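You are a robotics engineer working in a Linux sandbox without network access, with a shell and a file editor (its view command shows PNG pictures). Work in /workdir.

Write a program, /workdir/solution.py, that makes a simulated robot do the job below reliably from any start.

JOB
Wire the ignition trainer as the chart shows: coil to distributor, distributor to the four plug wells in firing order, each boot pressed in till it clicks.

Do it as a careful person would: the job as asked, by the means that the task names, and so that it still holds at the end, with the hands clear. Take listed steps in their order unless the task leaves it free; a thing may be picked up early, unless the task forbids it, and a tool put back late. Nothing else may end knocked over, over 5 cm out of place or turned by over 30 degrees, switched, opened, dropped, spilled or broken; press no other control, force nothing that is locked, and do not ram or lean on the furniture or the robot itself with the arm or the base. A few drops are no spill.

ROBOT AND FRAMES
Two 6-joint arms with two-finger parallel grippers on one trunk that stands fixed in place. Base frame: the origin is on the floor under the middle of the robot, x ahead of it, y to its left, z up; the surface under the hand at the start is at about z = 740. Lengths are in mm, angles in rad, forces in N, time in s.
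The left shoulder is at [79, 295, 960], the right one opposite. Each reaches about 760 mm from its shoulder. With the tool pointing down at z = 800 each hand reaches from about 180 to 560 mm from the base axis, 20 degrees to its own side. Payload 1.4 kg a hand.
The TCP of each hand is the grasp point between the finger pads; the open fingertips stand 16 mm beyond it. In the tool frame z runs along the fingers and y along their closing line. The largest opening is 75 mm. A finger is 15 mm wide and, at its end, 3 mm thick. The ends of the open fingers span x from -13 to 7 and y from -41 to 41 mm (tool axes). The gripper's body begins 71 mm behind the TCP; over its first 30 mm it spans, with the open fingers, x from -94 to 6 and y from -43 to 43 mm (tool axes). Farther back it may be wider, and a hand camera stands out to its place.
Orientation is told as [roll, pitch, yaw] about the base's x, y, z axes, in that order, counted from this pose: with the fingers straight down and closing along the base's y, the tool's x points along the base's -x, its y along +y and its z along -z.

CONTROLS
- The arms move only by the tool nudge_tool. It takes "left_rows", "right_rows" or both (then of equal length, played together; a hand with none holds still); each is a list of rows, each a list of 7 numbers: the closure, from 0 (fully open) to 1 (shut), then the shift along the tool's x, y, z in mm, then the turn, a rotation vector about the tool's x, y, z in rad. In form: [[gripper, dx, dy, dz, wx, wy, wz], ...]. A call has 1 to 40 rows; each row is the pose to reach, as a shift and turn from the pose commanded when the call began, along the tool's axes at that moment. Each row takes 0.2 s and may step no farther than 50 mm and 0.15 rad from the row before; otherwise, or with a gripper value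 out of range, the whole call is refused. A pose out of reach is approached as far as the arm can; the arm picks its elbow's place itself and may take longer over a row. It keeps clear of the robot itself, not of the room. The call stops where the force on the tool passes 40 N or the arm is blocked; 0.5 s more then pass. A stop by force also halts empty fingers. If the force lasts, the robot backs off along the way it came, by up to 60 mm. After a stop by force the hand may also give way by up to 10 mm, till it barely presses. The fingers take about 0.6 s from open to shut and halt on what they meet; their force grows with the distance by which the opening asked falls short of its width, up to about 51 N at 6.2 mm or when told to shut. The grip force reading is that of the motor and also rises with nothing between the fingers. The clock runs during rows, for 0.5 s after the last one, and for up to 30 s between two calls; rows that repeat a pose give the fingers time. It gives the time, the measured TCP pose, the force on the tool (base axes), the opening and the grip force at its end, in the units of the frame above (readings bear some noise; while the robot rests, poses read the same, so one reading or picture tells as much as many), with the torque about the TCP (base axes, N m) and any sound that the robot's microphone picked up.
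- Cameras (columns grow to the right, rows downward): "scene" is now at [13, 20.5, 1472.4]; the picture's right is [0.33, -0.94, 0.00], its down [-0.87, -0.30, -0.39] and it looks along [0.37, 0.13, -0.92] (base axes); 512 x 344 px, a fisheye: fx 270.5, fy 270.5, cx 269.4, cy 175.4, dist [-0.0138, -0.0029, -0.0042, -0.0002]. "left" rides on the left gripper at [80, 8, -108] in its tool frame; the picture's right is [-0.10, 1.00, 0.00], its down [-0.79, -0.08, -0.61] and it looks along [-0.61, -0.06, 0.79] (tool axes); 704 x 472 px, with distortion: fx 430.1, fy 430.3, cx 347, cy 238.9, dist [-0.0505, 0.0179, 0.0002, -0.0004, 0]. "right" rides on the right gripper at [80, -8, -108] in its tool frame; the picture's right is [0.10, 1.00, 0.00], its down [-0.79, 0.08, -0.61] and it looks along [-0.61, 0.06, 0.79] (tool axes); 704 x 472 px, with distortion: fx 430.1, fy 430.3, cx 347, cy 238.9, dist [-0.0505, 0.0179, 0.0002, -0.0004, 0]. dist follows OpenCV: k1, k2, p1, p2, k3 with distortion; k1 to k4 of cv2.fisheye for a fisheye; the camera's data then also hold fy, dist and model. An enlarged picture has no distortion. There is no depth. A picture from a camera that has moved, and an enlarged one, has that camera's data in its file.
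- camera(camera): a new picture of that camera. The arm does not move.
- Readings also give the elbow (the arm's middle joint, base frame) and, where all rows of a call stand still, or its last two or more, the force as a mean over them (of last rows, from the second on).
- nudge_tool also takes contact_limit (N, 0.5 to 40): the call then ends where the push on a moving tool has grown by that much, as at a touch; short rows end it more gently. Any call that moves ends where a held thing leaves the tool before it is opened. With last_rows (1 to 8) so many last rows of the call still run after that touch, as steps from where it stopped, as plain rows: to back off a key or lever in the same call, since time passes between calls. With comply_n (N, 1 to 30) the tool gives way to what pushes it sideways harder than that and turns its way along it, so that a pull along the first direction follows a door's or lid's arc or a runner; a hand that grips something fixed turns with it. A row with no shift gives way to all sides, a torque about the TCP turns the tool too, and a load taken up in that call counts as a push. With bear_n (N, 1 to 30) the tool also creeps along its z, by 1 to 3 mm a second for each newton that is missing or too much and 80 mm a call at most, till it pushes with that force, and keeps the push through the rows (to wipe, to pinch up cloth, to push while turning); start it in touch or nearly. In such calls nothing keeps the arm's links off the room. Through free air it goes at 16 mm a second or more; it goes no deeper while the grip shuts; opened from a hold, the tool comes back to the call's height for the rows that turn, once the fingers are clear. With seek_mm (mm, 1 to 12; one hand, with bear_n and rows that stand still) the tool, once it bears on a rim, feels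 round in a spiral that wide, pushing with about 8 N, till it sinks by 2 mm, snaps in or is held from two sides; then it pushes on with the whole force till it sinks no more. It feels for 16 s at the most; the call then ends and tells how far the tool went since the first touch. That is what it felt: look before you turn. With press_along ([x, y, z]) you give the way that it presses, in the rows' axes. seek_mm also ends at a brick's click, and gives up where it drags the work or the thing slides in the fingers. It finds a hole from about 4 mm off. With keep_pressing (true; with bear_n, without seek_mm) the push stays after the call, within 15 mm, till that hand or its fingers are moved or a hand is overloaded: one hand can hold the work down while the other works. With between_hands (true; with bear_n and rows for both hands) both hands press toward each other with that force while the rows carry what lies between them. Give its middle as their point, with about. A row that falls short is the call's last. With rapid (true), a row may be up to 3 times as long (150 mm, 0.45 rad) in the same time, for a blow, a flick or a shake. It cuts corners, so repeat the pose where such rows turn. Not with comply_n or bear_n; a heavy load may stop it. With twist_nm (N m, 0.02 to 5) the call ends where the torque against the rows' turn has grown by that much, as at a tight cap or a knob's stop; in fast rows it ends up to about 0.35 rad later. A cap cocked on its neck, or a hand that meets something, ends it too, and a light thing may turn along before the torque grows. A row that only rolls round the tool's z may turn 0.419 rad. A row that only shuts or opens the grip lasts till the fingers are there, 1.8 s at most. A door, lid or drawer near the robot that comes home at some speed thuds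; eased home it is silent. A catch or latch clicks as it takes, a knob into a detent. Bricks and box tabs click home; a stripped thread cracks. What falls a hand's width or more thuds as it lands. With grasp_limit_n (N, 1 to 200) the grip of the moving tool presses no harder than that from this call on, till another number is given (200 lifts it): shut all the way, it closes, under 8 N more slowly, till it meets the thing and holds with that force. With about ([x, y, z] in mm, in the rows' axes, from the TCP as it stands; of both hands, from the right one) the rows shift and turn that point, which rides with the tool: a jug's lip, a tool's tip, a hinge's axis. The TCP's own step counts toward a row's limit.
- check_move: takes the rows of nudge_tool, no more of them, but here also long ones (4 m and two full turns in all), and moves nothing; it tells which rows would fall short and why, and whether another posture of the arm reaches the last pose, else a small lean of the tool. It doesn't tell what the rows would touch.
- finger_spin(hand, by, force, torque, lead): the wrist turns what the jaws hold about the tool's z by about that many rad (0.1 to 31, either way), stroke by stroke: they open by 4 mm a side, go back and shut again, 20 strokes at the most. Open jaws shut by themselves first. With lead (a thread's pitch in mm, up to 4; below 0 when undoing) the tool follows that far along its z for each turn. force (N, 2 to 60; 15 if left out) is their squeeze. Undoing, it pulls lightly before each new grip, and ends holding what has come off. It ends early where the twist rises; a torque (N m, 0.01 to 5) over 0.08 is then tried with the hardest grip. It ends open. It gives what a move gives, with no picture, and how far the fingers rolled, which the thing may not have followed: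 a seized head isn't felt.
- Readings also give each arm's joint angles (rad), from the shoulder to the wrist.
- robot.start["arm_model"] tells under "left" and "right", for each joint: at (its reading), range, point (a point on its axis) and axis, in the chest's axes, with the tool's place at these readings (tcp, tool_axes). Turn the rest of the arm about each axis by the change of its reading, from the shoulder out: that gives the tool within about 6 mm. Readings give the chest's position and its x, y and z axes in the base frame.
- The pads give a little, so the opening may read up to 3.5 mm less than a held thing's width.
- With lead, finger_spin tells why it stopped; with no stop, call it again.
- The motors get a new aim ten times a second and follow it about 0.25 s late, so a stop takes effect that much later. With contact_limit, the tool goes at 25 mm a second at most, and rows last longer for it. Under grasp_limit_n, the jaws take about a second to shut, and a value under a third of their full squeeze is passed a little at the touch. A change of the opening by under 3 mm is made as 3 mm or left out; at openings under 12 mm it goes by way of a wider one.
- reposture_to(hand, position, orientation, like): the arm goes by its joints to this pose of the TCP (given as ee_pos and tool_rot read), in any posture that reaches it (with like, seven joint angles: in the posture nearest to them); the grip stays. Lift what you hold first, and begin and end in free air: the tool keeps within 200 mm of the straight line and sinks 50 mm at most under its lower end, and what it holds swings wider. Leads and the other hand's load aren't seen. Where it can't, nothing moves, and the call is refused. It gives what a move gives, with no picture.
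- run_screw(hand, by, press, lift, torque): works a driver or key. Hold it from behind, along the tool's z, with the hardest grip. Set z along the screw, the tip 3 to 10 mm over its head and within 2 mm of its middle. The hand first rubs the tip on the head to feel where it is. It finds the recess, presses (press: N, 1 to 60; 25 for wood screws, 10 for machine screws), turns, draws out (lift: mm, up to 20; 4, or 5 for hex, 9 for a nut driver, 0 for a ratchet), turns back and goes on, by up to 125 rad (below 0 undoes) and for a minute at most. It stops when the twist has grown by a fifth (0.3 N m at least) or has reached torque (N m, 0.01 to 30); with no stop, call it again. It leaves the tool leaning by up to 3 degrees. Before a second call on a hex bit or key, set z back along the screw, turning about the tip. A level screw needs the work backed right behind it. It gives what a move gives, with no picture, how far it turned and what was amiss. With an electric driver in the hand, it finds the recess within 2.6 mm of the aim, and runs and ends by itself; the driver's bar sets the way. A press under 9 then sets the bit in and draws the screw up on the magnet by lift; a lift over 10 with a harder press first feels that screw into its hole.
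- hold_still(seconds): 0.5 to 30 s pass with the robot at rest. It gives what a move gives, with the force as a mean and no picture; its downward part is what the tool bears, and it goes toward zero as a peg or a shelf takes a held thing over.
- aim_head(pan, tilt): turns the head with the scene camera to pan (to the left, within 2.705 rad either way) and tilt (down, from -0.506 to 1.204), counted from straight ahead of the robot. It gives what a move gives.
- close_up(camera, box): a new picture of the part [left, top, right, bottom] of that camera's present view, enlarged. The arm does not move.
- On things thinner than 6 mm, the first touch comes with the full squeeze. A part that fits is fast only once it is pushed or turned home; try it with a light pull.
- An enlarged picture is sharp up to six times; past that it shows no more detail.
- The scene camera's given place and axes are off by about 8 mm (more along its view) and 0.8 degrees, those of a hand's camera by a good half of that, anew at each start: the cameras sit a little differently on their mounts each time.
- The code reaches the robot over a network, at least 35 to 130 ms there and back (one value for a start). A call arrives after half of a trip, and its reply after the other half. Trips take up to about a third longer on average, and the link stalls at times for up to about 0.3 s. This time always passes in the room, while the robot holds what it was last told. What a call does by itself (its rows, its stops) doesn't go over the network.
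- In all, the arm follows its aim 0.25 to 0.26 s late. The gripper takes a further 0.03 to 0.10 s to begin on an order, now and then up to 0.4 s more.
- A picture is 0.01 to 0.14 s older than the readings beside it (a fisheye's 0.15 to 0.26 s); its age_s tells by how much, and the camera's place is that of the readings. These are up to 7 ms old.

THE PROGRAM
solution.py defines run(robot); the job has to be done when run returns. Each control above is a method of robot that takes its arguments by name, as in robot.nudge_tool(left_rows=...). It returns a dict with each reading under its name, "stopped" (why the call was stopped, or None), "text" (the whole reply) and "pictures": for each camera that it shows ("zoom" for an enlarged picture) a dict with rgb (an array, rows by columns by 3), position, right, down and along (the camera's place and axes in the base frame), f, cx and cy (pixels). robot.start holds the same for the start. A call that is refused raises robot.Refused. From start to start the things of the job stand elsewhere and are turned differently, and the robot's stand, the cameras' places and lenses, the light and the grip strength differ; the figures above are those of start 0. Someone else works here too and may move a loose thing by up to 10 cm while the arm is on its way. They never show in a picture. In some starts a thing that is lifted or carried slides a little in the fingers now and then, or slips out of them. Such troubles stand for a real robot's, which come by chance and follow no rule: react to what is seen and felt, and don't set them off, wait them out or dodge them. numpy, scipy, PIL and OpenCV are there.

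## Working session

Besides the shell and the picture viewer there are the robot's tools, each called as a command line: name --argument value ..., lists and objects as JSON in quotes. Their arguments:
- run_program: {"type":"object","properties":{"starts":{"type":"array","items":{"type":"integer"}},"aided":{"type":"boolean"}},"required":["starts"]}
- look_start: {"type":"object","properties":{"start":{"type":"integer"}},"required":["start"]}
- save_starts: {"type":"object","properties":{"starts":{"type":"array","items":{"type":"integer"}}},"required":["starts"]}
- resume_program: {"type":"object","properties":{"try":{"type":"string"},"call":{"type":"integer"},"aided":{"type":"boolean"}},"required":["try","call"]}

Start 0 reads:
time: 0.0
left_ee_pos: [324.8, 226.4, 1003.5]
left_tool_rot: [0.007, -0.005, -0.002]
left_contact_force: [-0.3, -0.1, -0.6]
left_moment: [0.04, -0.03, -0.01]
left_gripper_width: 75.1
left_finger_force: 0.0
left_joint angles: [0.239, 0.173, 0.0, 1.543, 1.422, 1.58, 0.237]
left_elbow: [124.2, 285.1, 1219.8]
right_ee_pos: [265.4, -69.6, 1023.8]
right_tool_rot: [0.0, -0.01, 0.005]
right_contact_force: [0.6, -0.1, -0.4]
right_moment: [0.01, -0.02, 0.04]
right_gripper_width: 75.1
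right_finger_force: 0.1
right_joint angles: [0.75, 0.271, 0.0, 1.34, 1.524, 1.578, 0.745]
right_elbow: [125.9, -238.0, 1214.0]
chest position: [0.0, -0.2, 959.9]
chest axes: [[1.0, 0.0, 0.0], [0.0, 1.0, 0.0], [0.0, 0.0, 1.0]]
head pan, tilt: [0.335, 1.168]
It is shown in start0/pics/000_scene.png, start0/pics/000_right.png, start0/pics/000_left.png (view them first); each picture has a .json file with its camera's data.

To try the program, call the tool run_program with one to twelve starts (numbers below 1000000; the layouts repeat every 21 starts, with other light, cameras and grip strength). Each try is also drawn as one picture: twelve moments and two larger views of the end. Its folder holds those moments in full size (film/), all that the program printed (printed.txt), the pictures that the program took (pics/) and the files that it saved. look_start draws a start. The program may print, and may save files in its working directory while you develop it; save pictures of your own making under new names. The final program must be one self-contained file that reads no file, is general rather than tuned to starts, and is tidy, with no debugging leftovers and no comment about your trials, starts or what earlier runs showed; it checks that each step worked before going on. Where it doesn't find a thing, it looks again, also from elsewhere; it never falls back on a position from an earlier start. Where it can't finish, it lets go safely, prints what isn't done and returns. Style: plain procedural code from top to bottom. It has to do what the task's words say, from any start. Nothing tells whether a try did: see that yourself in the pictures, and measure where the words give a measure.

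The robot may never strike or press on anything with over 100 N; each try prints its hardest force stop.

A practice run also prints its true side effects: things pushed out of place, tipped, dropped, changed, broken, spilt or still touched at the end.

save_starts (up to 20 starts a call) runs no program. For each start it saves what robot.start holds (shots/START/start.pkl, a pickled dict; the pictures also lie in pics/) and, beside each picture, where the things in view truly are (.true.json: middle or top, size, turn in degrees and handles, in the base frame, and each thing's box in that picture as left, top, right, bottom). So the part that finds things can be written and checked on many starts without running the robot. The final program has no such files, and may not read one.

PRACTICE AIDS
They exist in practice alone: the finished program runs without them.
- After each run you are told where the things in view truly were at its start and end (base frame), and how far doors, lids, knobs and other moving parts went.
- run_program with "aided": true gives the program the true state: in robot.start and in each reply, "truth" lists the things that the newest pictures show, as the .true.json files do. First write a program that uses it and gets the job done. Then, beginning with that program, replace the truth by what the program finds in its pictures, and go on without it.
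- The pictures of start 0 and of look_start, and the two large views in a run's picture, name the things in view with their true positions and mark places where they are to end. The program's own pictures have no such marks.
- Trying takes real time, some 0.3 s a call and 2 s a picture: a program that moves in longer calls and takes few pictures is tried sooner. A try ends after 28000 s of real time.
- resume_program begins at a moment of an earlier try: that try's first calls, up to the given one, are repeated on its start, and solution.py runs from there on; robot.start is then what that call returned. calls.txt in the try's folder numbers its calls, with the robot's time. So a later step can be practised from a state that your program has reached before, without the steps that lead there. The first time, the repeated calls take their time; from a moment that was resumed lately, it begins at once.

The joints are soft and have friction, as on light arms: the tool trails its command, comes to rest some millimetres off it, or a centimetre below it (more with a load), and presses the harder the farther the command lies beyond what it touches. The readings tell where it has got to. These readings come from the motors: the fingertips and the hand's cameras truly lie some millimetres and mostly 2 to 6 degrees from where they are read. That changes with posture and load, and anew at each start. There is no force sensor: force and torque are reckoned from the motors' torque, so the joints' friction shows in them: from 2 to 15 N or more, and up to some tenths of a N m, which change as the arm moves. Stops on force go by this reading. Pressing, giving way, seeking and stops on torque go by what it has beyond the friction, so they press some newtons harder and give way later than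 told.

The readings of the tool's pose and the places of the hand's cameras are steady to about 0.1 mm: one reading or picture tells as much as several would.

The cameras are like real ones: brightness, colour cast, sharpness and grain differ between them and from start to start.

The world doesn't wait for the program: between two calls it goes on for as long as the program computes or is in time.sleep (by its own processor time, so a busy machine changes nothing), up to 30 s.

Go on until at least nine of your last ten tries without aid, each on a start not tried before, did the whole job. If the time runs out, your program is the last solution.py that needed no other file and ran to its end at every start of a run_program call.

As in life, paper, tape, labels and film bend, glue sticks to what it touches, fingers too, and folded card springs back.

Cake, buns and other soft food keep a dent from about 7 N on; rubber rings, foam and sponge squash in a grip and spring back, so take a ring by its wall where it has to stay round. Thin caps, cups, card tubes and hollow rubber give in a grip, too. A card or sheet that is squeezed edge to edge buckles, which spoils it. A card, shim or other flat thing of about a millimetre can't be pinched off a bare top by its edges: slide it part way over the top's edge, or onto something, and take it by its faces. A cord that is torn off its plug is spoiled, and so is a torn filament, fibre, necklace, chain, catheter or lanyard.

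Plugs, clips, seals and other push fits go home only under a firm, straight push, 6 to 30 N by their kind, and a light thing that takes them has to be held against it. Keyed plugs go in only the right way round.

```bash
cd /workdir; ls -laR . | head -50; cat start0/pics/*.json
```

```text
.:
total 16
drwxr-xr-x  4 agent agent 4096 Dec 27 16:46 .
drwxr-xr-x 22 root  root  4096 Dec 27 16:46 ..
drwxr-xr-x  2 agent agent 4096 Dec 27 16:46 pics
drwxr-xr-x  3 agent agent 4096 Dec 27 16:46 start0

./pics:
total 8
drwxr-xr-x 2 agent agent 4096 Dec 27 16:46 .
drwxr-xr-x 4 agent agent 4096 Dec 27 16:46 ..

./start0:
total 12
drwxr-xr-x 3 agent agent 4096 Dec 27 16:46 .
drwxr-xr-x 4 agent agent 4096 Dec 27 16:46 ..
drwxr-xr-x 2 agent agent 4096 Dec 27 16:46 pics

./start0/pics:
total 1112
drwxr-xr-x 2 agent agent   4096 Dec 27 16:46 .
drwxr-xr-x 3 agent agent   4096 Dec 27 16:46 ..
-rw-r--r-- 1 agent agent    274 Jan  1  1970 000_left.json
-rw-r--r-- 1 agent agent 376403 Jan  1  1970 000_left.png
-rw-r--r-- 1 agent agent    274 Jan  1  1970 000_right.json
-rw-r--r-- 1 agent agent 463118 Jan  1  1970 000_right.png
-rw-r--r-- 1 agent agent    272 Jan  1  1970 000_scene.json
-rw-r--r-- 1 agent agent 272949 Jan  1  1970 000_scene.png
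{"position": [243.5, 233.7, 1111.0], "right": [0.0995, 0.995, 0.0073], "down": [0.7837, -0.0829, 0.6157], "along": [0.6132, -0.0555, -0.788], "f": 430.1, "cx": 347.0, "cy": 238.9, "fy": 430.3, "dist": [-0.0505, 0.0179, 0.0002, -0.0004, 0], "model": "radial", "age_s": 0.054}{"position": [184.1, -76.9, 1131.3], "right": [-0.1025, 0.9947, -0.0004], "down": [0.7804, 0.0806, 0.62], "along": [0.6168, 0.0632, -0.7846], "f": 430.1, "cx": 347.0, "cy": 238.9, "fy": 430.3, "dist": [-0.0505, 0.0179, 0.0002, -0.0004, 0], "model": "radial", "age_s": 0.028}{"position": [13.0, 20.5, 1472.4], "right": [0.3282, -0.9446, 0.0], "down": [-0.8686, -0.3018, -0.3931], "along": [0.3713, 0.129, -0.9195], "f": 270.5, "cx": 269.4, "cy": 175.4, "fy": 270.5, "dist": [-0.0138, -0.0029, -0.0042, -0.0002], "model": "fisheye", "age_s": 0.256}
```

View /workdir/start0/pics/000_scene.png

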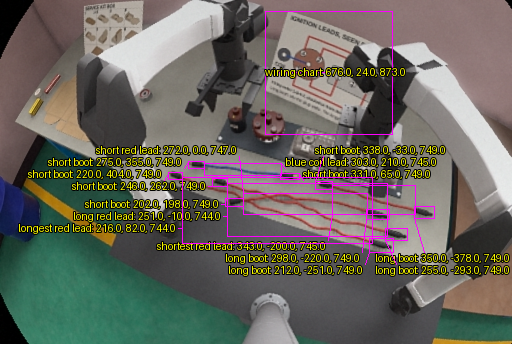

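View /workdir/start0/pics/000_right.png

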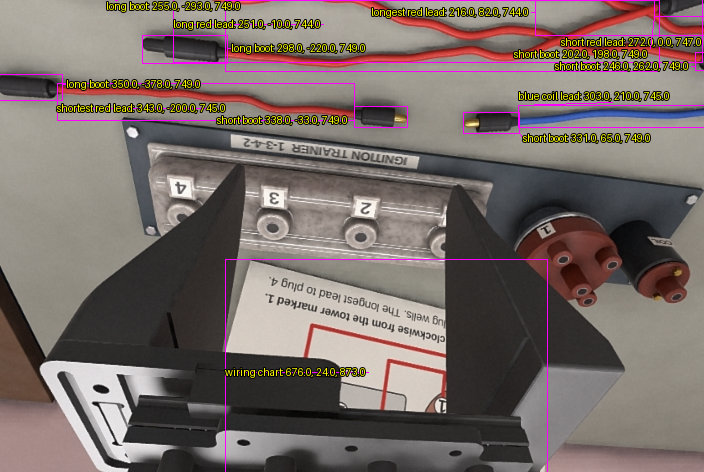

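View /workdir/start0/pics/000_left.png

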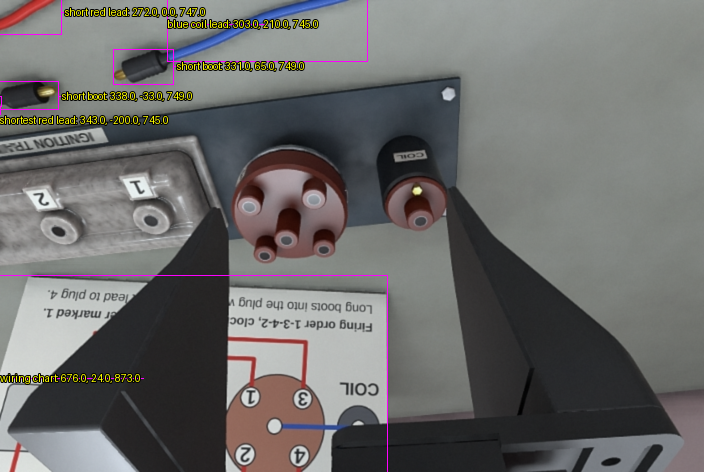

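save_starts --starts '[0,1,2,3,4,5,6,7,8,9,10,11,12,13,14,15,16,17,18,19]'

```text
shots/0: start.pkl, pics/000_scene.true.json, pics/000_right.true.json, pics/000_left.true.json
shots/1: start.pkl, pics/000_scene.true.json, pics/000_right.true.json, pics/000_left.true.json
shots/2: start.pkl, pics/000_scene.true.json, pics/000_right.true.json, pics/000_left.true.json
shots/3: start.pkl, pics/000_scene.true.json, pics/000_right.true.json, pics/000_left.true.json
shots/4: start.pkl, pics/000_scene.true.json, pics/000_right.true.json, pics/000_left.true.json
shots/5: start.pkl, pics/000_scene.true.json, pics/000_right.true.json, pics/000_left.true.json
shots/6: start.pkl, pics/000_scene.true.json, pics/000_right.true.json, pics/000_left.true.json
shots/7: start.pkl, pics/000_scene.true.json, pics/000_right.true.json, pics/000_left.true.json
shots/8: start.pkl, pics/000_scene.true.json, pics/000_right.true.json, pics/000_left.true.json
shots/9: start.pkl, pics/000_scene.true.json, pics/000_right.true.json, pics/000_left.true.json
shots/10: start.pkl, pics/000_scene.true.json, pics/000_right.true.json, pics/000_left.true.json
shots/11: start.pkl, pics/000_scene.true.json, pics/000_right.true.json, pics/000_left.true.json
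shots/12: start.pkl, pics/000_scene.true.json, pics/000_right.true.json, pics/000_left.true.json
shots/13: start.pkl, pics/000_scene.true.json, pics/000_right.true.json, pics/000_left.true.json
shots/14: start.pkl, pics/000_scene.true.json, pics/000_right.true.json, pics/000_left.true.json
shots/15: start.pkl, pics/000_scene.true.json, pics/000_right.true.json, pics/000_left.true.json
shots/16: start.pkl, pics/000_scene.true.json, pics/000_right.true.json, pics/000_left.true.json
shots/17: start.pkl, pics/000_scene.true.json, pics/000_right.true.json, pics/000_left.true.json
shots/18: start.pkl, pics/000_scene.true.json, pics/000_right.true.json, pics/000_left.true.json
shots/19: start.pkl, pics/000_scene.true.json, pics/000_right.true.json, pics/000_left.true.json
```

look_start --start 1

```text
time: 0.0
left_ee_pos: [277.8, 184.3, 1003.4]
left_tool_rot: [-0.007, 0.0, 0.0]
left_contact_force: [-0.8, -0.6, -1.0]
left_moment: [0.03, -0.03, 0.01]
left_gripper_width: 74.9
left_finger_force: 0.0
left_joint angles: [0.412, 0.054, 0.0, 1.677, 1.407, 1.564, 0.414]
left_elbow: [91.0, 286.1, 1223.8]
right_ee_pos: [264.0, -73.8, 1004.0]
right_tool_rot: [0.0, -0.007, 0.005]
right_contact_force: [0.6, -0.5, -0.9]
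right_moment: [-0.01, -0.05, -0.01]
right_gripper_width: 74.9
right_finger_force: 0.0
right_joint angles: [0.742, 0.244, 0.0, 1.452, 1.438, 1.576, 0.738]
right_elbow: [122.0, -243.1, 1216.0]
chest position: [-0.0, 0.0, 960.1]
chest axes: [[1.0, 0.0004, 0.0], [-0.0004, 1.0, 0.0], [0.0, 0.0, 1.0]]
head pan, tilt: [0.222, 1.201]
pictures: runs/002_start1/pics/000_scene.png, runs/002_start1/pics/000_right.png, runs/002_start1/pics/000_left.png
```

```bash
cd /workdir; ls shots/0 shots/0/pics; cat shots/0/pics/000_scene.true.json | python3 -m json.tool | head -300; python3 -c "
import pickle
s=pickle.load(open('shots/0/start.pkl','rb'))
for k,v in s.items():
    if k!='pictures': print(k,':',v)
print({k:(list(v.keys())) for k,v in s['pictures'].items()})
"; nproc; free -g; pip list 2>/dev/null
```

```text
shots/0:
pics
start.pkl

shots/0/pics:
000_left.json
000_left.png
000_left.true.json
000_right.json
000_right.png
000_right.true.json
000_scene.json
000_scene.png
000_scene.true.json
{
    "time_s": 0.0,
    "things": [
        {
            "name": "blue coil lead",
            "centre": [
                303.0,
                210.0,
                745.0
            ],
            "corners": [
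                [
                    280.0,
                    328.0,
                    749.0
                ],
                [
                    326.0,
                    92.0,
                    749.0
                ],
                [
                    326.0,
                    92.0,
                    749.0
                ],
                [
                    280.0,
                    328.0,
                    749.0
                ]
            ],
            "top_z": 749.0,
            "box": [
                204,
                163,
                281,
                175
            ]
        },
        {
            "name": "short boot",
            "centre": [
                275.0,
                355.0,
                749.0
            ],
            "size": [
                18.0,
                18.0,
                43.0
            ],
            "yaw": 11.0,
            "tilt": 90,
            "foot_top_z": [
                739.0,
                758.0
            ],
            "box": [
                188,
                161,
                204,
                168
            ]
        },
        {
            "name": "short boot",
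            "centre": [
                331.0,
                65.0,
                749.0
            ],
            "size": [
                18.0,
                18.0,
                43.0
            ],
            "yaw": -170.0,
            "tilt": 90,
            "foot_top_z": [
                739.0,
                758.0
            ],
            "box": [
                280,
                173,
                299,
                179
            ]
        },
        {
            "name": "shortest red lead",
            "centre": [
                343.0,
                -200.0,
                745.0
            ],
            "corners": [
                [
                    339.0,
                    -60.0,
                    749.0
                ],
                [
                    349.0,
                    -340.0,
                    749.0
                ],
                [
                    349.0,
                    -340.0,
                    749.0
                ],
                [
                    339.0,
                    -60.0,
                    749.0
                ]
            ],
            "top_z": 749.0,
            "box": [
                332,
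                185,
                415,
                214
            ]
        },
        {
            "name": "short boot",
            "centre": [
                338.0,
                -33.0,
                749.0
            ],
            "size": [
                18.0,
                18.0,
                43.0
            ],
            "yaw": 3.0,
            "tilt": 90,
            "foot_top_z": [
                740.0,
                758.0
            ],
            "box": [
                315,
                181,
                332,
                189
            ]
        },
        {
            "name": "long boot",
            "centre": [
                350.0,
                -378.0,
                749.0
            ],
            "size": [
                18.0,
                18.0,
                64.0
            ],
            "yaw": -178.0,
            "tilt": 90,
            "foot_top_z": [
                740.0,
                758.0
            ],
            "box": [
                414,
                206,
                434,
                218
            ]
        },
        {
            "name": "short red lead",
            "centre": [
                272.0,
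                0.0,
                747.0
            ],
            "corners": [
                [
                    213.0,
                    173.0,
                    751.0
                ],
                [
                    298.0,
                    -182.0,
                    749.0
                ],
                [
                    298.0,
                    -182.0,
                    749.0
                ],
                [
                    213.0,
                    173.0,
                    751.0
                ]
            ],
            "top_z": 751.0,
            "box": [
                243,
                193,
                367,
                214
            ]
        },
        {
            "name": "short boot",
            "centre": [
                202.0,
                198.0,
                749.0
            ],
            "size": [
                18.0,
                18.0,
                43.0
            ],
            "yaw": 13.0,
            "tilt": 86,
            "foot_top_z": [
                737.0,
                762.0
            ],
            "box": [
                225,
                198,
                243,
                206
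            ]
        },
        {
            "name": "long boot",
            "centre": [
                298.0,
                -220.0,
                749.0
            ],
            "size": [
                18.0,
                18.0,
                64.0
            ],
            "yaw": -180.0,
            "tilt": 90,
            "foot_top_z": [
                738.0,
                760.0
            ],
            "box": [
                366,
                209,
                389,
                219
            ]
        },
        {
            "name": "long red lead",
            "centre": [
                251.0,
                -10.0,
                744.0
            ],
            "corners": [
                [
                    246.0,
                    235.0,
                    749.0
                ],
                [
                    255.0,
                    -255.0,
                    749.0
                ],
                [
                    255.0,
                    -255.0,
                    749.0
                ],
                [
                    246.0,
                    235.0,
                    749.0
                ]
            ],
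            "top_z": 749.0,
            "box": [
                227,
                183,
                387,
                236
            ]
stopped : None
text : time: 0.0
left_ee_pos: [324.8, 226.4, 1003.5]
left_tool_rot: [0.007, -0.005, -0.002]
left_contact_force: [-0.3, -0.1, -0.6]
left_moment: [0.04, -0.03, -0.01]
left_gripper_width: 75.1
left_finger_force: 0.0
left_joint angles: [0.239, 0.173, 0.0, 1.543, 1.422, 1.58, 0.237]
left_elbow: [124.2, 285.1, 1219.8]
right_ee_pos: [265.4, -69.6, 1023.8]
right_tool_rot: [0.0, -0.01, 0.005]
right_contact_force: [0.6, -0.1, -0.4]
right_moment: [0.01, -0.02, 0.04]
right_gripper_width: 75.1
right_finger_force: 0.1
right_joint angles: [0.75, 0.271, 0.0, 1.34, 1.524, 1.578, 0.745]
right_elbow: [125.9, -238.0, 1214.0]
chest position: [0.0, -0.2, 959.9]
chest axes: [[1.0, 0.0, 0.0], [0.0, 1.0, 0.0], [0.0, 0.0, 1.0]]
head pan, tilt: [0.335, 1.168]
time : 0.0
left_ee_pos : [324.8, 226.4, 1003.5]
left_tool_rot : [0.007, -0.005, -0.002]
left_contact_force : [-0.3, -0.1, -0.6]
left_moment : [0.04, -0.03, -0.01]
left_gripper_width : 75.1
left_finger_force : 0.0
left_joint angles : [0.239, 0.173, 0.0, 1.543, 1.422, 1.58, 0.237]
left_elbow : [124.2, 285.1, 1219.8]
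right_ee_pos : [265.4, -69.6, 1023.8]
right_tool_rot : [0.0, -0.01, 0.005]
right_contact_force : [0.6, -0.1, -0.4]
right_moment : [0.01, -0.02, 0.04]
right_gripper_width : 75.1
right_finger_force : 0.1
right_joint angles : [0.75, 0.271, 0.0, 1.34, 1.524, 1.578, 0.745]
right_elbow : [125.9, -238.0, 1214.0]
chest position : [0.0, -0.2, 959.9]
chest axes : [[1.0, 0.0, 0.0], [0.0, 1.0, 0.0], [0.0, 0.0, 1.0]]
head pan, tilt : [0.335, 1.168]
arm_model : {'left': {'at': [0.23859, 0.17279, 0.0, 1.54235, 1.42279, 1.57865, 0.23667], 'range': [[-2.58309, 3.01942], [-1.53589, 2.05949], [0.0, 0.0], [0.03491, 3.05433], [-1.53589, 1.53589], [0.03491, 3.10669], [-2.05949, 2.05949]], 'point': [[60.0, 300.0, -40.9], [79.4, 295.2, 0.0], [79.4, 295.2, 0.0], [123.5, 284.5, 260.1], [367.5, 225.2, 284.2], [406.1, 215.8, 210.4], [367.9, 225.4, 174.9]], 'axis': [[0.0, 0.0, -1.0], [0.2363, 0.9717, 0.0], [0.0, 0.0, 0.0], [0.2363, 0.9717, 0.0], [0.2363, 0.9717, 0.0], [0.9717, -0.2363, 0.0037], [-0.0055, -0.0068, 1.0]], 'slides': [False, False, False, False, False, False, False], 'tcp': [324.7, 226.4, 43.7], 'tool_axes': [[-1.0, 0.0019, -0.0055], [0.0018, 1.0, 0.0068], [0.0055, 0.0068, -1.0]]}, 'right': {'at': [0.74979, 0.2707, 0.0, 1.34024, 1.52297, 1.57725, 0.74473], 'range': [[-2.58309, 3.01942], [-1.53589, 2.05949], [0.0, 0.0], [0.03491, 3.05433], [-1.53589, 1.53589], [0.03491, 3.10669], [-2.05949, 2.05949]], 'point': [[60.0, -300.0, -40.9], [74.6, -286.4, 0.0], [74.6, -286.4, 0.0], [126.3, -238.2, 254.4], [307.2, -69.7, 304.5], [336.5, -42.5, 230.8], [308.0, -69.4, 195.2]], 'axis': [[0.0, 0.0, 1.0], [-0.6815, 0.7318, 0.0], [0.0, 0.0, 0.0], [-0.6815, 0.7318, 0.0], [-0.6815, 0.7318, 0.0], [-0.7318, -0.6815, -0.0077], [0.01, 0.0006, -1.0]], 'slides': [False, False, False, False, False, False, False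], 'tcp': [265.3, -69.5, 63.8], 'tool_axes': [[-0.9999, -0.0051, -0.01], [-0.0051, 1.0, 0.0005], [0.01, 0.0006, -1.0]]}}
{'scene': ['position', 'right', 'down', 'along', 'f', 'cx', 'cy', 'fy', 'dist', 'model', 'age_s', 'rgb'], 'right': ['position', 'right', 'down', 'along', 'f', 'cx', 'cy', 'fy', 'dist', 'model', 'age_s', 'rgb'], 'left': ['position', 'right', 'down', 'along', 'f', 'cx', 'cy', 'fy', 'dist', 'model', 'age_s', 'rgb']}
2
               total        used        free      shared  buff/cache   available
Mem:               3           0           3           0           0           3
Swap:              0           0           0
```

View /workdir/runs/002_start1/pics/000_scene.png

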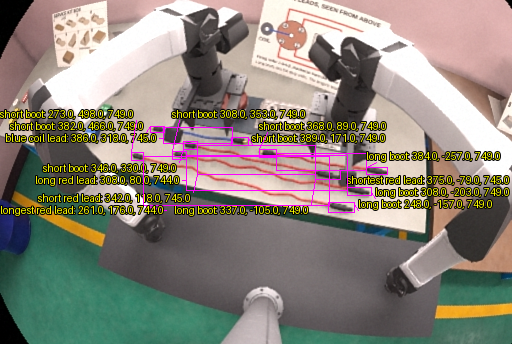

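```bash
cd /workdir; python3 --version; python3 -c "import cv2,numpy,scipy;print(cv2.__version__,numpy.__version__,scipy.__version__)"; python3 -c "import matplotlib" ; python3 -c "import torch"; python3 -c "import sklearn"; which gcc g++ cc; python3 - <<'E'
import json
for s in range(20):
    print('--- start',s)
    seen={}
    for c in ['scene','left','right']:
        d=json.load(open(f'shots/{s}/pics/000_{c}.true.json'))
        for t in d['things']:
            k=(t['name'],tuple(t['centre']))
            if k not in seen:
                seen[k]=1
                if s<3: print({a:b for a,b in t.items() if a!='box'})
                else: print(t['name'],[int(x) for x in t['centre']],t.get('yaw'),end=' | ')
        if s<1: print([k for k in d if k!='things'])
    print()
E
```

```text
Python 3.13.15
4.12.0 2.3.5 1.16.1
--- start 0
{'name': 'blue coil lead', 'centre': [303.0, 210.0, 745.0], 'corners': [[280.0, 328.0, 749.0], [326.0, 92.0, 749.0], [326.0, 92.0, 749.0], [280.0, 328.0, 749.0]], 'top_z': 749.0}
{'name': 'short boot', 'centre': [275.0, 355.0, 749.0], 'size': [18.0, 18.0, 43.0], 'yaw': 11.0, 'tilt': 90, 'foot_top_z': [739.0, 758.0]}
{'name': 'short boot', 'centre': [331.0, 65.0, 749.0], 'size': [18.0, 18.0, 43.0], 'yaw': -170.0, 'tilt': 90, 'foot_top_z': [739.0, 758.0]}
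{'name': 'shortest red lead', 'centre': [343.0, -200.0, 745.0], 'corners': [[339.0, -60.0, 749.0], [349.0, -340.0, 749.0], [349.0, -340.0, 749.0], [339.0, -60.0, 749.0]], 'top_z': 749.0}
{'name': 'short boot', 'centre': [338.0, -33.0, 749.0], 'size': [18.0, 18.0, 43.0], 'yaw': 3.0, 'tilt': 90, 'foot_top_z': [740.0, 758.0]}
{'name': 'long boot', 'centre': [350.0, -378.0, 749.0], 'size': [18.0, 18.0, 64.0], 'yaw': -178.0, 'tilt': 90, 'foot_top_z': [740.0, 758.0]}
{'name': 'short red lead', 'centre': [272.0, 0.0, 747.0], 'corners': [[213.0, 173.0, 751.0], [298.0, -182.0, 749.0], [298.0, -182.0, 749.0], [213.0, 173.0, 751.0]], 'top_z': 751.0}
{'name': 'short boot', 'centre': [202.0, 198.0, 749.0], 'size': [18.0, 18.0, 43.0], 'yaw': 13.0, 'tilt': 86, 'foot_top_z': [737.0, 762.0]}
{'name': 'long boot', 'centre': [298.0, -220.0, 749.0], 'size': [18.0, 18.0, 64.0], 'yaw': -180.0, 'tilt': 90, 'foot_top_z': [738.0, 760.0]}
{'name': 'long red lead', 'centre': [251.0, -10.0, 744.0], 'corners': [[246.0, 235.0, 749.0], [255.0, -255.0, 749.0], [255.0, -255.0, 749.0], [246.0, 235.0, 749.0]], 'top_z': 749.0}
{'name': 'short boot', 'centre': [246.0, 262.0, 749.0], 'size': [18.0, 18.0, 43.0], 'yaw': 2.0, 'tilt': 90, 'foot_top_z': [740.0, 758.0]}
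{'name': 'long boot', 'centre': [255.0, -293.0, 749.0], 'size': [18.0, 18.0, 64.0], 'yaw': -179.0, 'tilt': 90, 'foot_top_z': [740.0, 758.0]}
{'name': 'longest red lead', 'centre': [216.0, 82.0, 744.0], 'corners': [[220.0, 377.0, 749.0], [212.0, -213.0, 749.0], [212.0, -213.0, 749.0], [220.0, 377.0, 749.0]], 'top_z': 749.0}
{'name': 'short boot', 'centre': [220.0, 404.0, 749.0], 'size': [18.0, 18.0, 43.0], 'yaw': 144.0, 'tilt': 90, 'foot_top_z': [740.0, 758.0]}
{'name': 'long boot', 'centre': [212.0, -251.0, 749.0], 'size': [18.0, 18.0, 64.0], 'yaw': -1.0, 'tilt': 90, 'foot_top_z': [740.0, 758.0]}
{'name': 'wiring chart', 'centre': [676.0, 24.0, 873.0], 'size': [420.0, 193.0, 265.0], 'yaw': -102.0, 'tilt': 0, 'foot_top_z': [740.0, 1005.0]}
['time_s']
['time_s']
['time_s']

--- start 1
{'name': 'blue coil lead', 'centre': [386.0, 318.0, 745.0], 'corners': [[382.0, 438.0, 749.0], [389.0, 198.0, 749.0], [389.0, 198.0, 749.0], [382.0, 438.0, 749.0]], 'top_z': 749.0}
{'name': 'short boot', 'centre': [382.0, 466.0, 749.0], 'size': [18.0, 18.0, 43.0], 'yaw': 2.0, 'tilt': 90, 'foot_top_z': [740.0, 758.0]}
{'name': 'short boot', 'centre': [389.0, 171.0, 749.0], 'size': [18.0, 18.0, 43.0], 'yaw': -179.0, 'tilt': 90, 'foot_top_z': [740.0, 758.0]}
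{'name': 'shortest red lead', 'centre': [375.0, -79.0, 745.0], 'corners': [[369.0, 61.0, 749.0], [382.0, -219.0, 749.0], [382.0, -219.0, 749.0], [369.0, 61.0, 749.0]], 'top_z': 749.0}
{'name': 'short boot', 'centre': [368.0, 89.0, 749.0], 'size': [18.0, 18.0, 43.0], 'yaw': 4.0, 'tilt': 90, 'foot_top_z': [740.0, 758.0]}
{'name': 'long boot', 'centre': [384.0, -257.0, 749.0], 'size': [18.0, 18.0, 64.0], 'yaw': -177.0, 'tilt': 90, 'foot_top_z': [740.0, 758.0]}
{'name': 'short red lead', 'centre': [342.0, 118.0, 745.0], 'corners': [[337.0, -67.0, 749.0], [337.0, -67.0, 749.0], [345.0, 303.0, 749.0], [345.0, 303.0, 749.0]], 'top_z': 749.0}
{'name': 'short boot', 'centre': [346.0, 330.0, 749.0], 'size': [18.0, 18.0, 43.0], 'yaw': 5.0, 'tilt': 90, 'foot_top_z': [740.0, 758.0]}
{'name': 'long boot', 'centre': [337.0, -105.0, 749.0], 'size': [18.0, 18.0, 64.0], 'yaw': 152.0, 'tilt': 90, 'foot_top_z': [740.0, 758.0]}
{'name': 'long red lead', 'centre': [308.0, 80.0, 744.0], 'corners': [[308.0, 325.0, 749.0], [308.0, -165.0, 749.0], [308.0, -165.0, 749.0], [308.0, 325.0, 749.0]], 'top_z': 749.0}
{'name': 'short boot', 'centre': [308.0, 353.0, 749.0], 'size': [18.0, 18.0, 43.0], 'yaw': 2.0, 'tilt': 90, 'foot_top_z': [740.0, 758.0]}
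{'name': 'long boot', 'centre': [308.0, -203.0, 749.0], 'size': [18.0, 18.0, 64.0], 'yaw': 180.0, 'tilt': 90, 'foot_top_z': [740.0, 758.0]}
{'name': 'longest red lead', 'centre': [261.0, 176.0, 744.0], 'corners': [[250.0, -119.0, 749.0], [250.0, -119.0, 749.0], [272.0, 470.0, 749.0], [272.0, 470.0, 749.0]], 'top_z': 749.0}
{'name': 'short boot', 'centre': [273.0, 498.0, 749.0], 'size': [18.0, 18.0, 43.0], 'yaw': 98.0, 'tilt': 90, 'foot_top_z': [740.0, 758.0]}
{'name': 'long boot', 'centre': [248.0, -157.0, 749.0], 'size': [18.0, 18.0, 64.0], 'yaw': -2.0, 'tilt': 90, 'foot_top_z': [740.0, 758.0]}

--- start 2
{'name': 'blue coil lead', 'centre': [322.0, 165.0, 745.0], 'corners': [[306.0, 284.0, 749.0], [337.0, 46.0, 749.0], [337.0, 46.0, 749.0], [306.0, 284.0, 749.0]], 'top_z': 749.0}
{'name': 'short boot', 'centre': [302.0, 311.0, 749.0], 'size': [18.0, 18.0, 43.0], 'yaw': -172.0, 'tilt': 90, 'foot_top_z': [740.0, 758.0]}
{'name': 'short boot', 'centre': [341.0, 19.0, 749.0], 'size': [18.0, 18.0, 43.0], 'yaw': 8.0, 'tilt': 90, 'foot_top_z': [740.0, 758.0]}
{'name': 'shortest red lead', 'centre': [348.0, -313.0, 745.0], 'corners': [[331.0, -174.0, 749.0], [365.0, -452.0, 749.0], [365.0, -452.0, 749.0], [331.0, -174.0, 749.0]], 'top_z': 749.0}
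{'name': 'short boot', 'centre': [328.0, -147.0, 749.0], 'size': [18.0, 18.0, 43.0], 'yaw': 8.0, 'tilt': 90, 'foot_top_z': [740.0, 758.0]}
{'name': 'long boot', 'centre': [370.0, -490.0, 749.0], 'size': [18.0, 18.0, 64.0], 'yaw': -173.0, 'tilt': 90, 'foot_top_z': [740.0, 758.0]}
{'name': 'short red lead', 'centre': [267.0, -119.0, 748.0], 'corners': [[217.0, 58.0, 752.0], [295.0, -302.0, 749.0], [295.0, -302.0, 749.0], [217.0, 58.0, 752.0]], 'top_z': 753.0}
{'name': 'short boot', 'centre': [208.0, 84.0, 750.0], 'size': [18.0, 18.0, 43.0], 'yaw': -72.0, 'tilt': 85, 'foot_top_z': [739.0, 760.0]}
{'name': 'long boot', 'centre': [297.0, -340.0, 749.0], 'size': [18.0, 18.0, 64.0], 'yaw': -180.0, 'tilt': 90, 'foot_top_z': [740.0, 758.0]}
{'name': 'long red lead', 'centre': [264.0, -98.0, 744.0], 'corners': [[271.0, -341.0, 749.0], [271.0, -341.0, 749.0], [294.0, 144.0, 749.0], [294.0, 144.0, 749.0]], 'top_z': 749.0}
{'name': 'short boot', 'centre': [302.0, 171.0, 749.0], 'size': [18.0, 18.0, 43.0], 'yaw': -14.0, 'tilt': 90, 'foot_top_z': [740.0, 758.0]}
{'name': 'long boot', 'centre': [276.0, -379.0, 749.0], 'size': [18.0, 18.0, 64.0], 'yaw': -173.0, 'tilt': 90, 'foot_top_z': [740.0, 758.0]}
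{'name': 'longest red lead', 'centre': [237.0, -156.0, 744.0], 'corners': [[225.0, 138.0, 749.0], [251.0, -451.0, 749.0], [251.0, -451.0, 749.0], [225.0, 138.0, 749.0]], 'top_z': 749.0}
{'name': 'short boot', 'centre': [224.0, 166.0, 749.0], 'size': [18.0, 18.0, 43.0], 'yaw': 19.0, 'tilt': 90, 'foot_top_z': [740.0, 758.0]}
{'name': 'long boot', 'centre': [254.0, -489.0, 749.0], 'size': [18.0, 18.0, 64.0], 'yaw': 5.0, 'tilt': 90, 'foot_top_z': [740.0, 758.0]}
{'name': 'wiring chart', 'centre': [683.0, -44.0, 873.0], 'size': [420.0, 193.0, 265.0], 'yaw': -90.0, 'tilt': 0, 'foot_top_z': [740.0, 1005.0]}

--- start 3
blue coil lead [365, 195, 745] None | short boot [351, 342, 749] 6.0 | short boot [378, 48, 749] -175.0 | shortest red lead [403, -184, 745] None | short boot [392, -17, 749] 5.0 | long boot [416, -362, 749] -176.0 | short red lead [344, 27, 745] None | short boot [338, 239, 749] 9.0 | long boot [350, -196, 749] 6.0 | long red lead [310, 29, 744] None | short boot [312, 301, 749] 1.0 | long boot [307, -254, 749] 179.0 | longest red lead [263, 129, 744] None | short boot [278, 451, 749] 97.0 | long boot [247, -204, 749] -3.0 | 
--- start 4
blue coil lead [388, 171, 745] None | short boot [390, 319, 749] 0.0 | short boot [385, 24, 749] 178.0 | shortest red lead [371, -234, 745] None | short boot [387, -67, 749] -5.0 | long boot [343, -410, 749] 169.0 | short red lead [330, -63, 748] None | short boot [362, 146, 749] 177.0 | long boot [274, -279, 749] -26.0 | long red lead [326, -14, 744] None | short boot [339, 259, 749] 1.0 | long boot [313, -296, 749] 177.0 | longest red lead [281, 61, 744] None | short boot [308, 383, 749] 132.0 | long boot [252, -271, 749] 22.0 | 
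--- start 5
blue coil lead [345, 169, 745] None | short boot [311, 312, 749] 13.0 | short boot [381, 26, 749] -166.0 | shortest red lead [384, -209, 745] None | short boot [394, -42, 749] 1.0 | long boot [375, -387, 749] -2.0 | short red lead [361, -73, 748] None | short boot [380, 138, 749] 174.0 | long boot [367, -295, 749] 3.0 | long red lead [313, -45, 744] None | short boot [318, 228, 749] 0.0 | long boot [313, -328, 749] 180.0 | longest red lead [283, 81, 744] None | short boot [303, 403, 749] 170.0 | long boot [262, -251, 749] -3.0 | 
--- start 6
blue coil lead [354, 230, 745] None | short boot [324, 374, 749] 8.0 | short boot [400, 90, 749] -156.0 | shortest red lead [337, -164, 751] None | short boot [377, -1, 749] 169.0 | long boot [298, -338, 749] -14.0 | short red lead [442, 38, 782] None | short boot [400, 244, 749] -171.0 | long boot [491, -177, 805] 9.0 | long red lead [349, -67, 748] None | short boot [318, 205, 749] -171.0 | long boot [381, -348, 749] 4.0 | longest red lead [276, 58, 744] None | short boot [261, 380, 749] 5.0 | long boot [291, -275, 749] -178.0 | 
--- start 7
blue coil lead [377, 31, 745] None | short boot [376, 179, 749] 1.0 | short boot [378, -116, 749] 180.0 | shortest red lead [407, -361, 745] None | short boot [389, -194, 749] 10.0 | long boot [425, -538, 749] -174.0 | short red lead [356, -83, 747] None | short boot [347, 128, 749] -3.0 | long boot [414, -296, 754] -26.0 | long red lead [301, -122, 747] None | short boot [310, 149, 749] 176.0 | long boot [332, -401, 749] 12.0 | longest red lead [292, -161, 746] None | short boot [274, 160, 749] -179.0 | long boot [342, -489, 749] 14.0 | 
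--- start 8
blue coil lead [427, 233, 745] None | short boot [415, 380, 749] 5.0 | short boot [439, 86, 749] -176.0 | shortest red lead [397, -238, 745] None | short boot [442, -76, 749] -15.0 | long boot [358, -411, 749] 169.0 | short red lead [430, -98, 751] None | short boot [393, 111, 749] -170.0 | long boot [475, -316, 759] 20.0 | long red lead [358, -20, 744] None | short boot [358, 253, 749] 2.0 | long boot [358, -303, 749] 180.0 | longest red lead [311, 57, 744] None | short boot [313, 379, 749] 100.0 | long boot [310, -277, 749] -1.0 | 
--- start 9
blue coil lead [378, 212, 745] None | short boot [374, 360, 749] 2.0 | short boot [381, 65, 749] -179.0 | shortest red lead [408, -257, 745] None | short boot [382, -92, 749] 10.0 | long boot [435, -433, 749] -171.0 | short red lead [349, -87, 745] None | short boot [354, 125, 749] 6.0 | long boot [343, -310, 749] 3.0 | long red lead [311, 53, 744] None | short boot [309, 326, 749] 2.0 | long boot [312, -230, 749] -180.0 | longest red lead [259, 19, 744] None | short boot [266, 341, 749] 99.0 | long boot [251, -314, 749] -2.0 | 
--- start 10
blue coil lead [399, 235, 745] None | short boot [402, 382, 749] 0.0 | short boot [397, 87, 749] 179.0 | shortest red lead [390, -176, 745] None | short boot [384, -9, 749] 4.0 | long boot [398, -354, 749] -178.0 | short red lead [354, 22, 745] None | short boot [350, 234, 749] 7.0 | long boot [357, -201, 749] 154.0 | long red lead [304, 16, 744] None | short boot [296, 288, 749] 3.0 | long boot [312, -267, 749] -179.0 | longest red lead [253, 62, 744] None | short boot [260, 384, 749] 99.0 | long boot [246, -271, 749] -1.0 | 
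--- start 11
blue coil lead [374, 151, 745] None | short boot [376, 299, 749] 0.0 | short boot [372, 4, 749] 179.0 | shortest red lead [362, -229, 745] None | short boot [369, -62, 749] -1.0 | long boot [356, -407, 749] 178.0 | short red lead [340, -79, 745] None | short boot [334, 133, 749] 9.0 | long boot [345, -302, 749] 7.0 | long red lead [311, 26, 744] None | short boot [323, 298, 749] -1.0 | long boot [299, -257, 749] 177.0 | longest red lead [244, -29, 744] None | short boot [244, 293, 749] 100.0 | long boot [245, -362, 749] 0.0 | 
--- start 12
blue coil lead [437, 251, 745] None | short boot [438, 399, 749] 0.0 | short boot [435, 104, 749] 179.0 | shortest red lead [416, -133, 745] None | short boot [458, 29, 749] -15.0 | long boot [389, -309, 749] 174.0 | short red lead [413, 29, 748] None | short boot [376, 239, 749] 6.0 | long boot [452, -190, 749] -170.0 | long red lead [362, 36, 744] None | short boot [365, 309, 749] 1.0 | long boot [359, -247, 749] 179.0 | longest red lead [312, 59, 744] None | short boot [319, 381, 749] 99.0 | long boot [305, -274, 749] -1.0 | 
--- start 13
blue coil lead [401, 202, 745] None | short boot [412, 350, 749] -4.0 | short boot [389, 55, 749] 175.0 | shortest red lead [368, -246, 745] None | short boot [380, -79, 749] -2.0 | long boot [355, -423, 749] -5.0 | short red lead [348, -79, 745] None | short boot [353, 133, 749] 171.0 | long boot [324, -301, 749] -8.0 | long red lead [316, -10, 744] None | short boot [336, 261, 749] -2.0 | long boot [295, -293, 749] 176.0 | longest red lead [266, -46, 744] None | short boot [250, 276, 749] 83.0 | long boot [283, -379, 749] 3.0 | wiring chart [701, -130, 873] -94.0 | 
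--- start 14
blue coil lead [442, 176, 745] None | short boot [462, 322, 749] -7.0 | short boot [422, 30, 749] 172.0 | shortest red lead [405, -302, 747] None | short boot [416, -135, 749] -5.0 | long boot [385, -480, 749] 176.0 | short red lead [360, -109, 750] None | short boot [388, 99, 749] -2.0 | long boot [274, -311, 749] 152.0 | long red lead [365, 35, 744] None | short boot [372, 308, 749] 0.0 | long boot [358, -248, 749] 178.0 | longest red lead [321, -118, 744] None | short boot [300, 203, 749] 173.0 | long boot [343, -451, 749] 4.0 | 
--- start 15
blue coil lead [382, 250, 745] None | short boot [370, 397, 749] 6.0 | short boot [394, 103, 749] -176.0 | shortest red lead [373, -185, 745] None | short boot [385, -18, 749] -1.0 | long boot [362, -363, 749] 176.0 | short red lead [352, 106, 745] None | short boot [354, 318, 749] -3.0 | long boot [364, -116, 749] -175.0 | long red lead [329, 1, 744] None | short boot [321, 274, 749] 2.0 | long boot [340, -281, 749] -179.0 | longest red lead [276, -29, 744] None | short boot [268, 293, 749] 102.0 | long boot [284, -362, 749] 1.0 | 
--- start 16
blue coil lead [322, 243, 745] None | short boot [312, 391, 749] 4.0 | short boot [332, 96, 749] -176.0 | shortest red lead [323, -194, 745] None | short boot [330, -27, 749] -1.0 | long boot [318, -372, 749] 178.0 | short red lead [306, -2, 745] None | short boot [308, 210, 749] 7.0 | long boot [304, -226, 749] 4.0 | long red lead [250, -95, 744] None | short boot [246, 177, 749] 3.0 | long boot [254, -378, 749] -179.0 | longest red lead [204, -35, 744] None | short boot [199, 288, 749] 101.0 | long boot [208, -368, 749] 1.0 | 
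--- start 17
blue coil lead [322, 277, 745] None | short boot [308, 424, 749] 3.0 | short boot [343, 131, 749] -169.0 | shortest red lead [338, -180, 745] None | short boot [323, -13, 749] 7.0 | long boot [356, -357, 749] -174.0 | short red lead [301, 5, 746] None | short boot [284, 217, 753] -180.0 | long boot [308, -218, 749] 0.0 | long red lead [265, 94, 746] None | short boot [268, 366, 749] 2.0 | long boot [246, -188, 750] -142.0 | longest red lead [244, -6, 744] None | short boot [207, 314, 749] 5.0 | long boot [288, -336, 749] 8.0 | 
--- start 18
blue coil lead [447, 284, 745] None | short boot [454, 432, 749] -2.0 | short boot [440, 137, 749] 177.0 | shortest red lead [408, -165, 745] None | short boot [418, 2, 749] -1.0 | long boot [395, -343, 749] 174.0 | short red lead [387, -7, 745] None | short boot [388, 206, 749] 172.0 | long boot [377, -230, 749] -3.0 | long red lead [351, 26, 744] None | short boot [345, 299, 749] 4.0 | long boot [357, -257, 749] -179.0 | longest red lead [309, 58, 744] None | short boot [314, 380, 749] 139.0 | long boot [303, -275, 749] -1.0 | 
--- start 19
blue coil lead [406, 299, 745] None | short boot [435, 444, 749] -11.0 | short boot [376, 155, 749] 168.0 | shortest red lead [369, -198, 746] None | short boot [383, -31, 749] 174.0 | long boot [365, -376, 749] -2.0 | short red lead [363, 28, 751] None | short boot [349, 239, 749] 179.0 | long boot [423, -184, 755] 13.0 | long red lead [306, 2, 744] None | short boot [290, 273, 749] 13.0 | long boot [263, -274, 749] -19.0 | longest red lead [262, 88, 744] None | short boot [274, 410, 749] 60.0 | long boot [249, -245, 749] 177.0 | Traceback (most recent call last):
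  File "<string>", line 1, in <module>
    import matplotlib
ModuleNotFoundError: No module named 'matplotlib'
Traceback (most recent call last):
  File "<string>", line 1, in <module>
    import torch
ModuleNotFoundError: No module named 'torch'
Traceback (most recent call last):
  File "<string>", line 1, in <module>
    import sklearn
ModuleNotFoundError: No module named 'sklearn'
which: no gcc in (/usr/local/sbin:/usr/local/bin:/usr/sbin:/usr/bin:/sbin:/bin)
which: no g++ in (/usr/local/sbin:/usr/local/bin:/usr/sbin:/usr/bin:/sbin:/bin)
which: no cc in (/usr/local/sbin:/usr/local/bin:/usr/sbin:/usr/bin:/sbin:/bin)
```

```bash
cd /workdir; mkdir -p v; python3 - <<'E'
import pickle,numpy as np,cv2
for part in range(2):
    ims=[]
    for s in range(part*10,part*10+10):
        d=pickle.load(open(f'shots/{s}/start.pkl','rb'))
        im=d['pictures']['scene']['rgb'].copy()
        cv2.putText(im,str(s),(5,20),0,0.7,(255,255,0),2)
        ims.append(im)
    ims+= [ims[0]*0]*2
    g=np.vstack([np.hstack(ims[i*3:i*3+3]) for i in range(4)])
    cv2.imwrite(f'v/scenes{part}.png',g[...,::-1])
E
```

```text
(no output)
```

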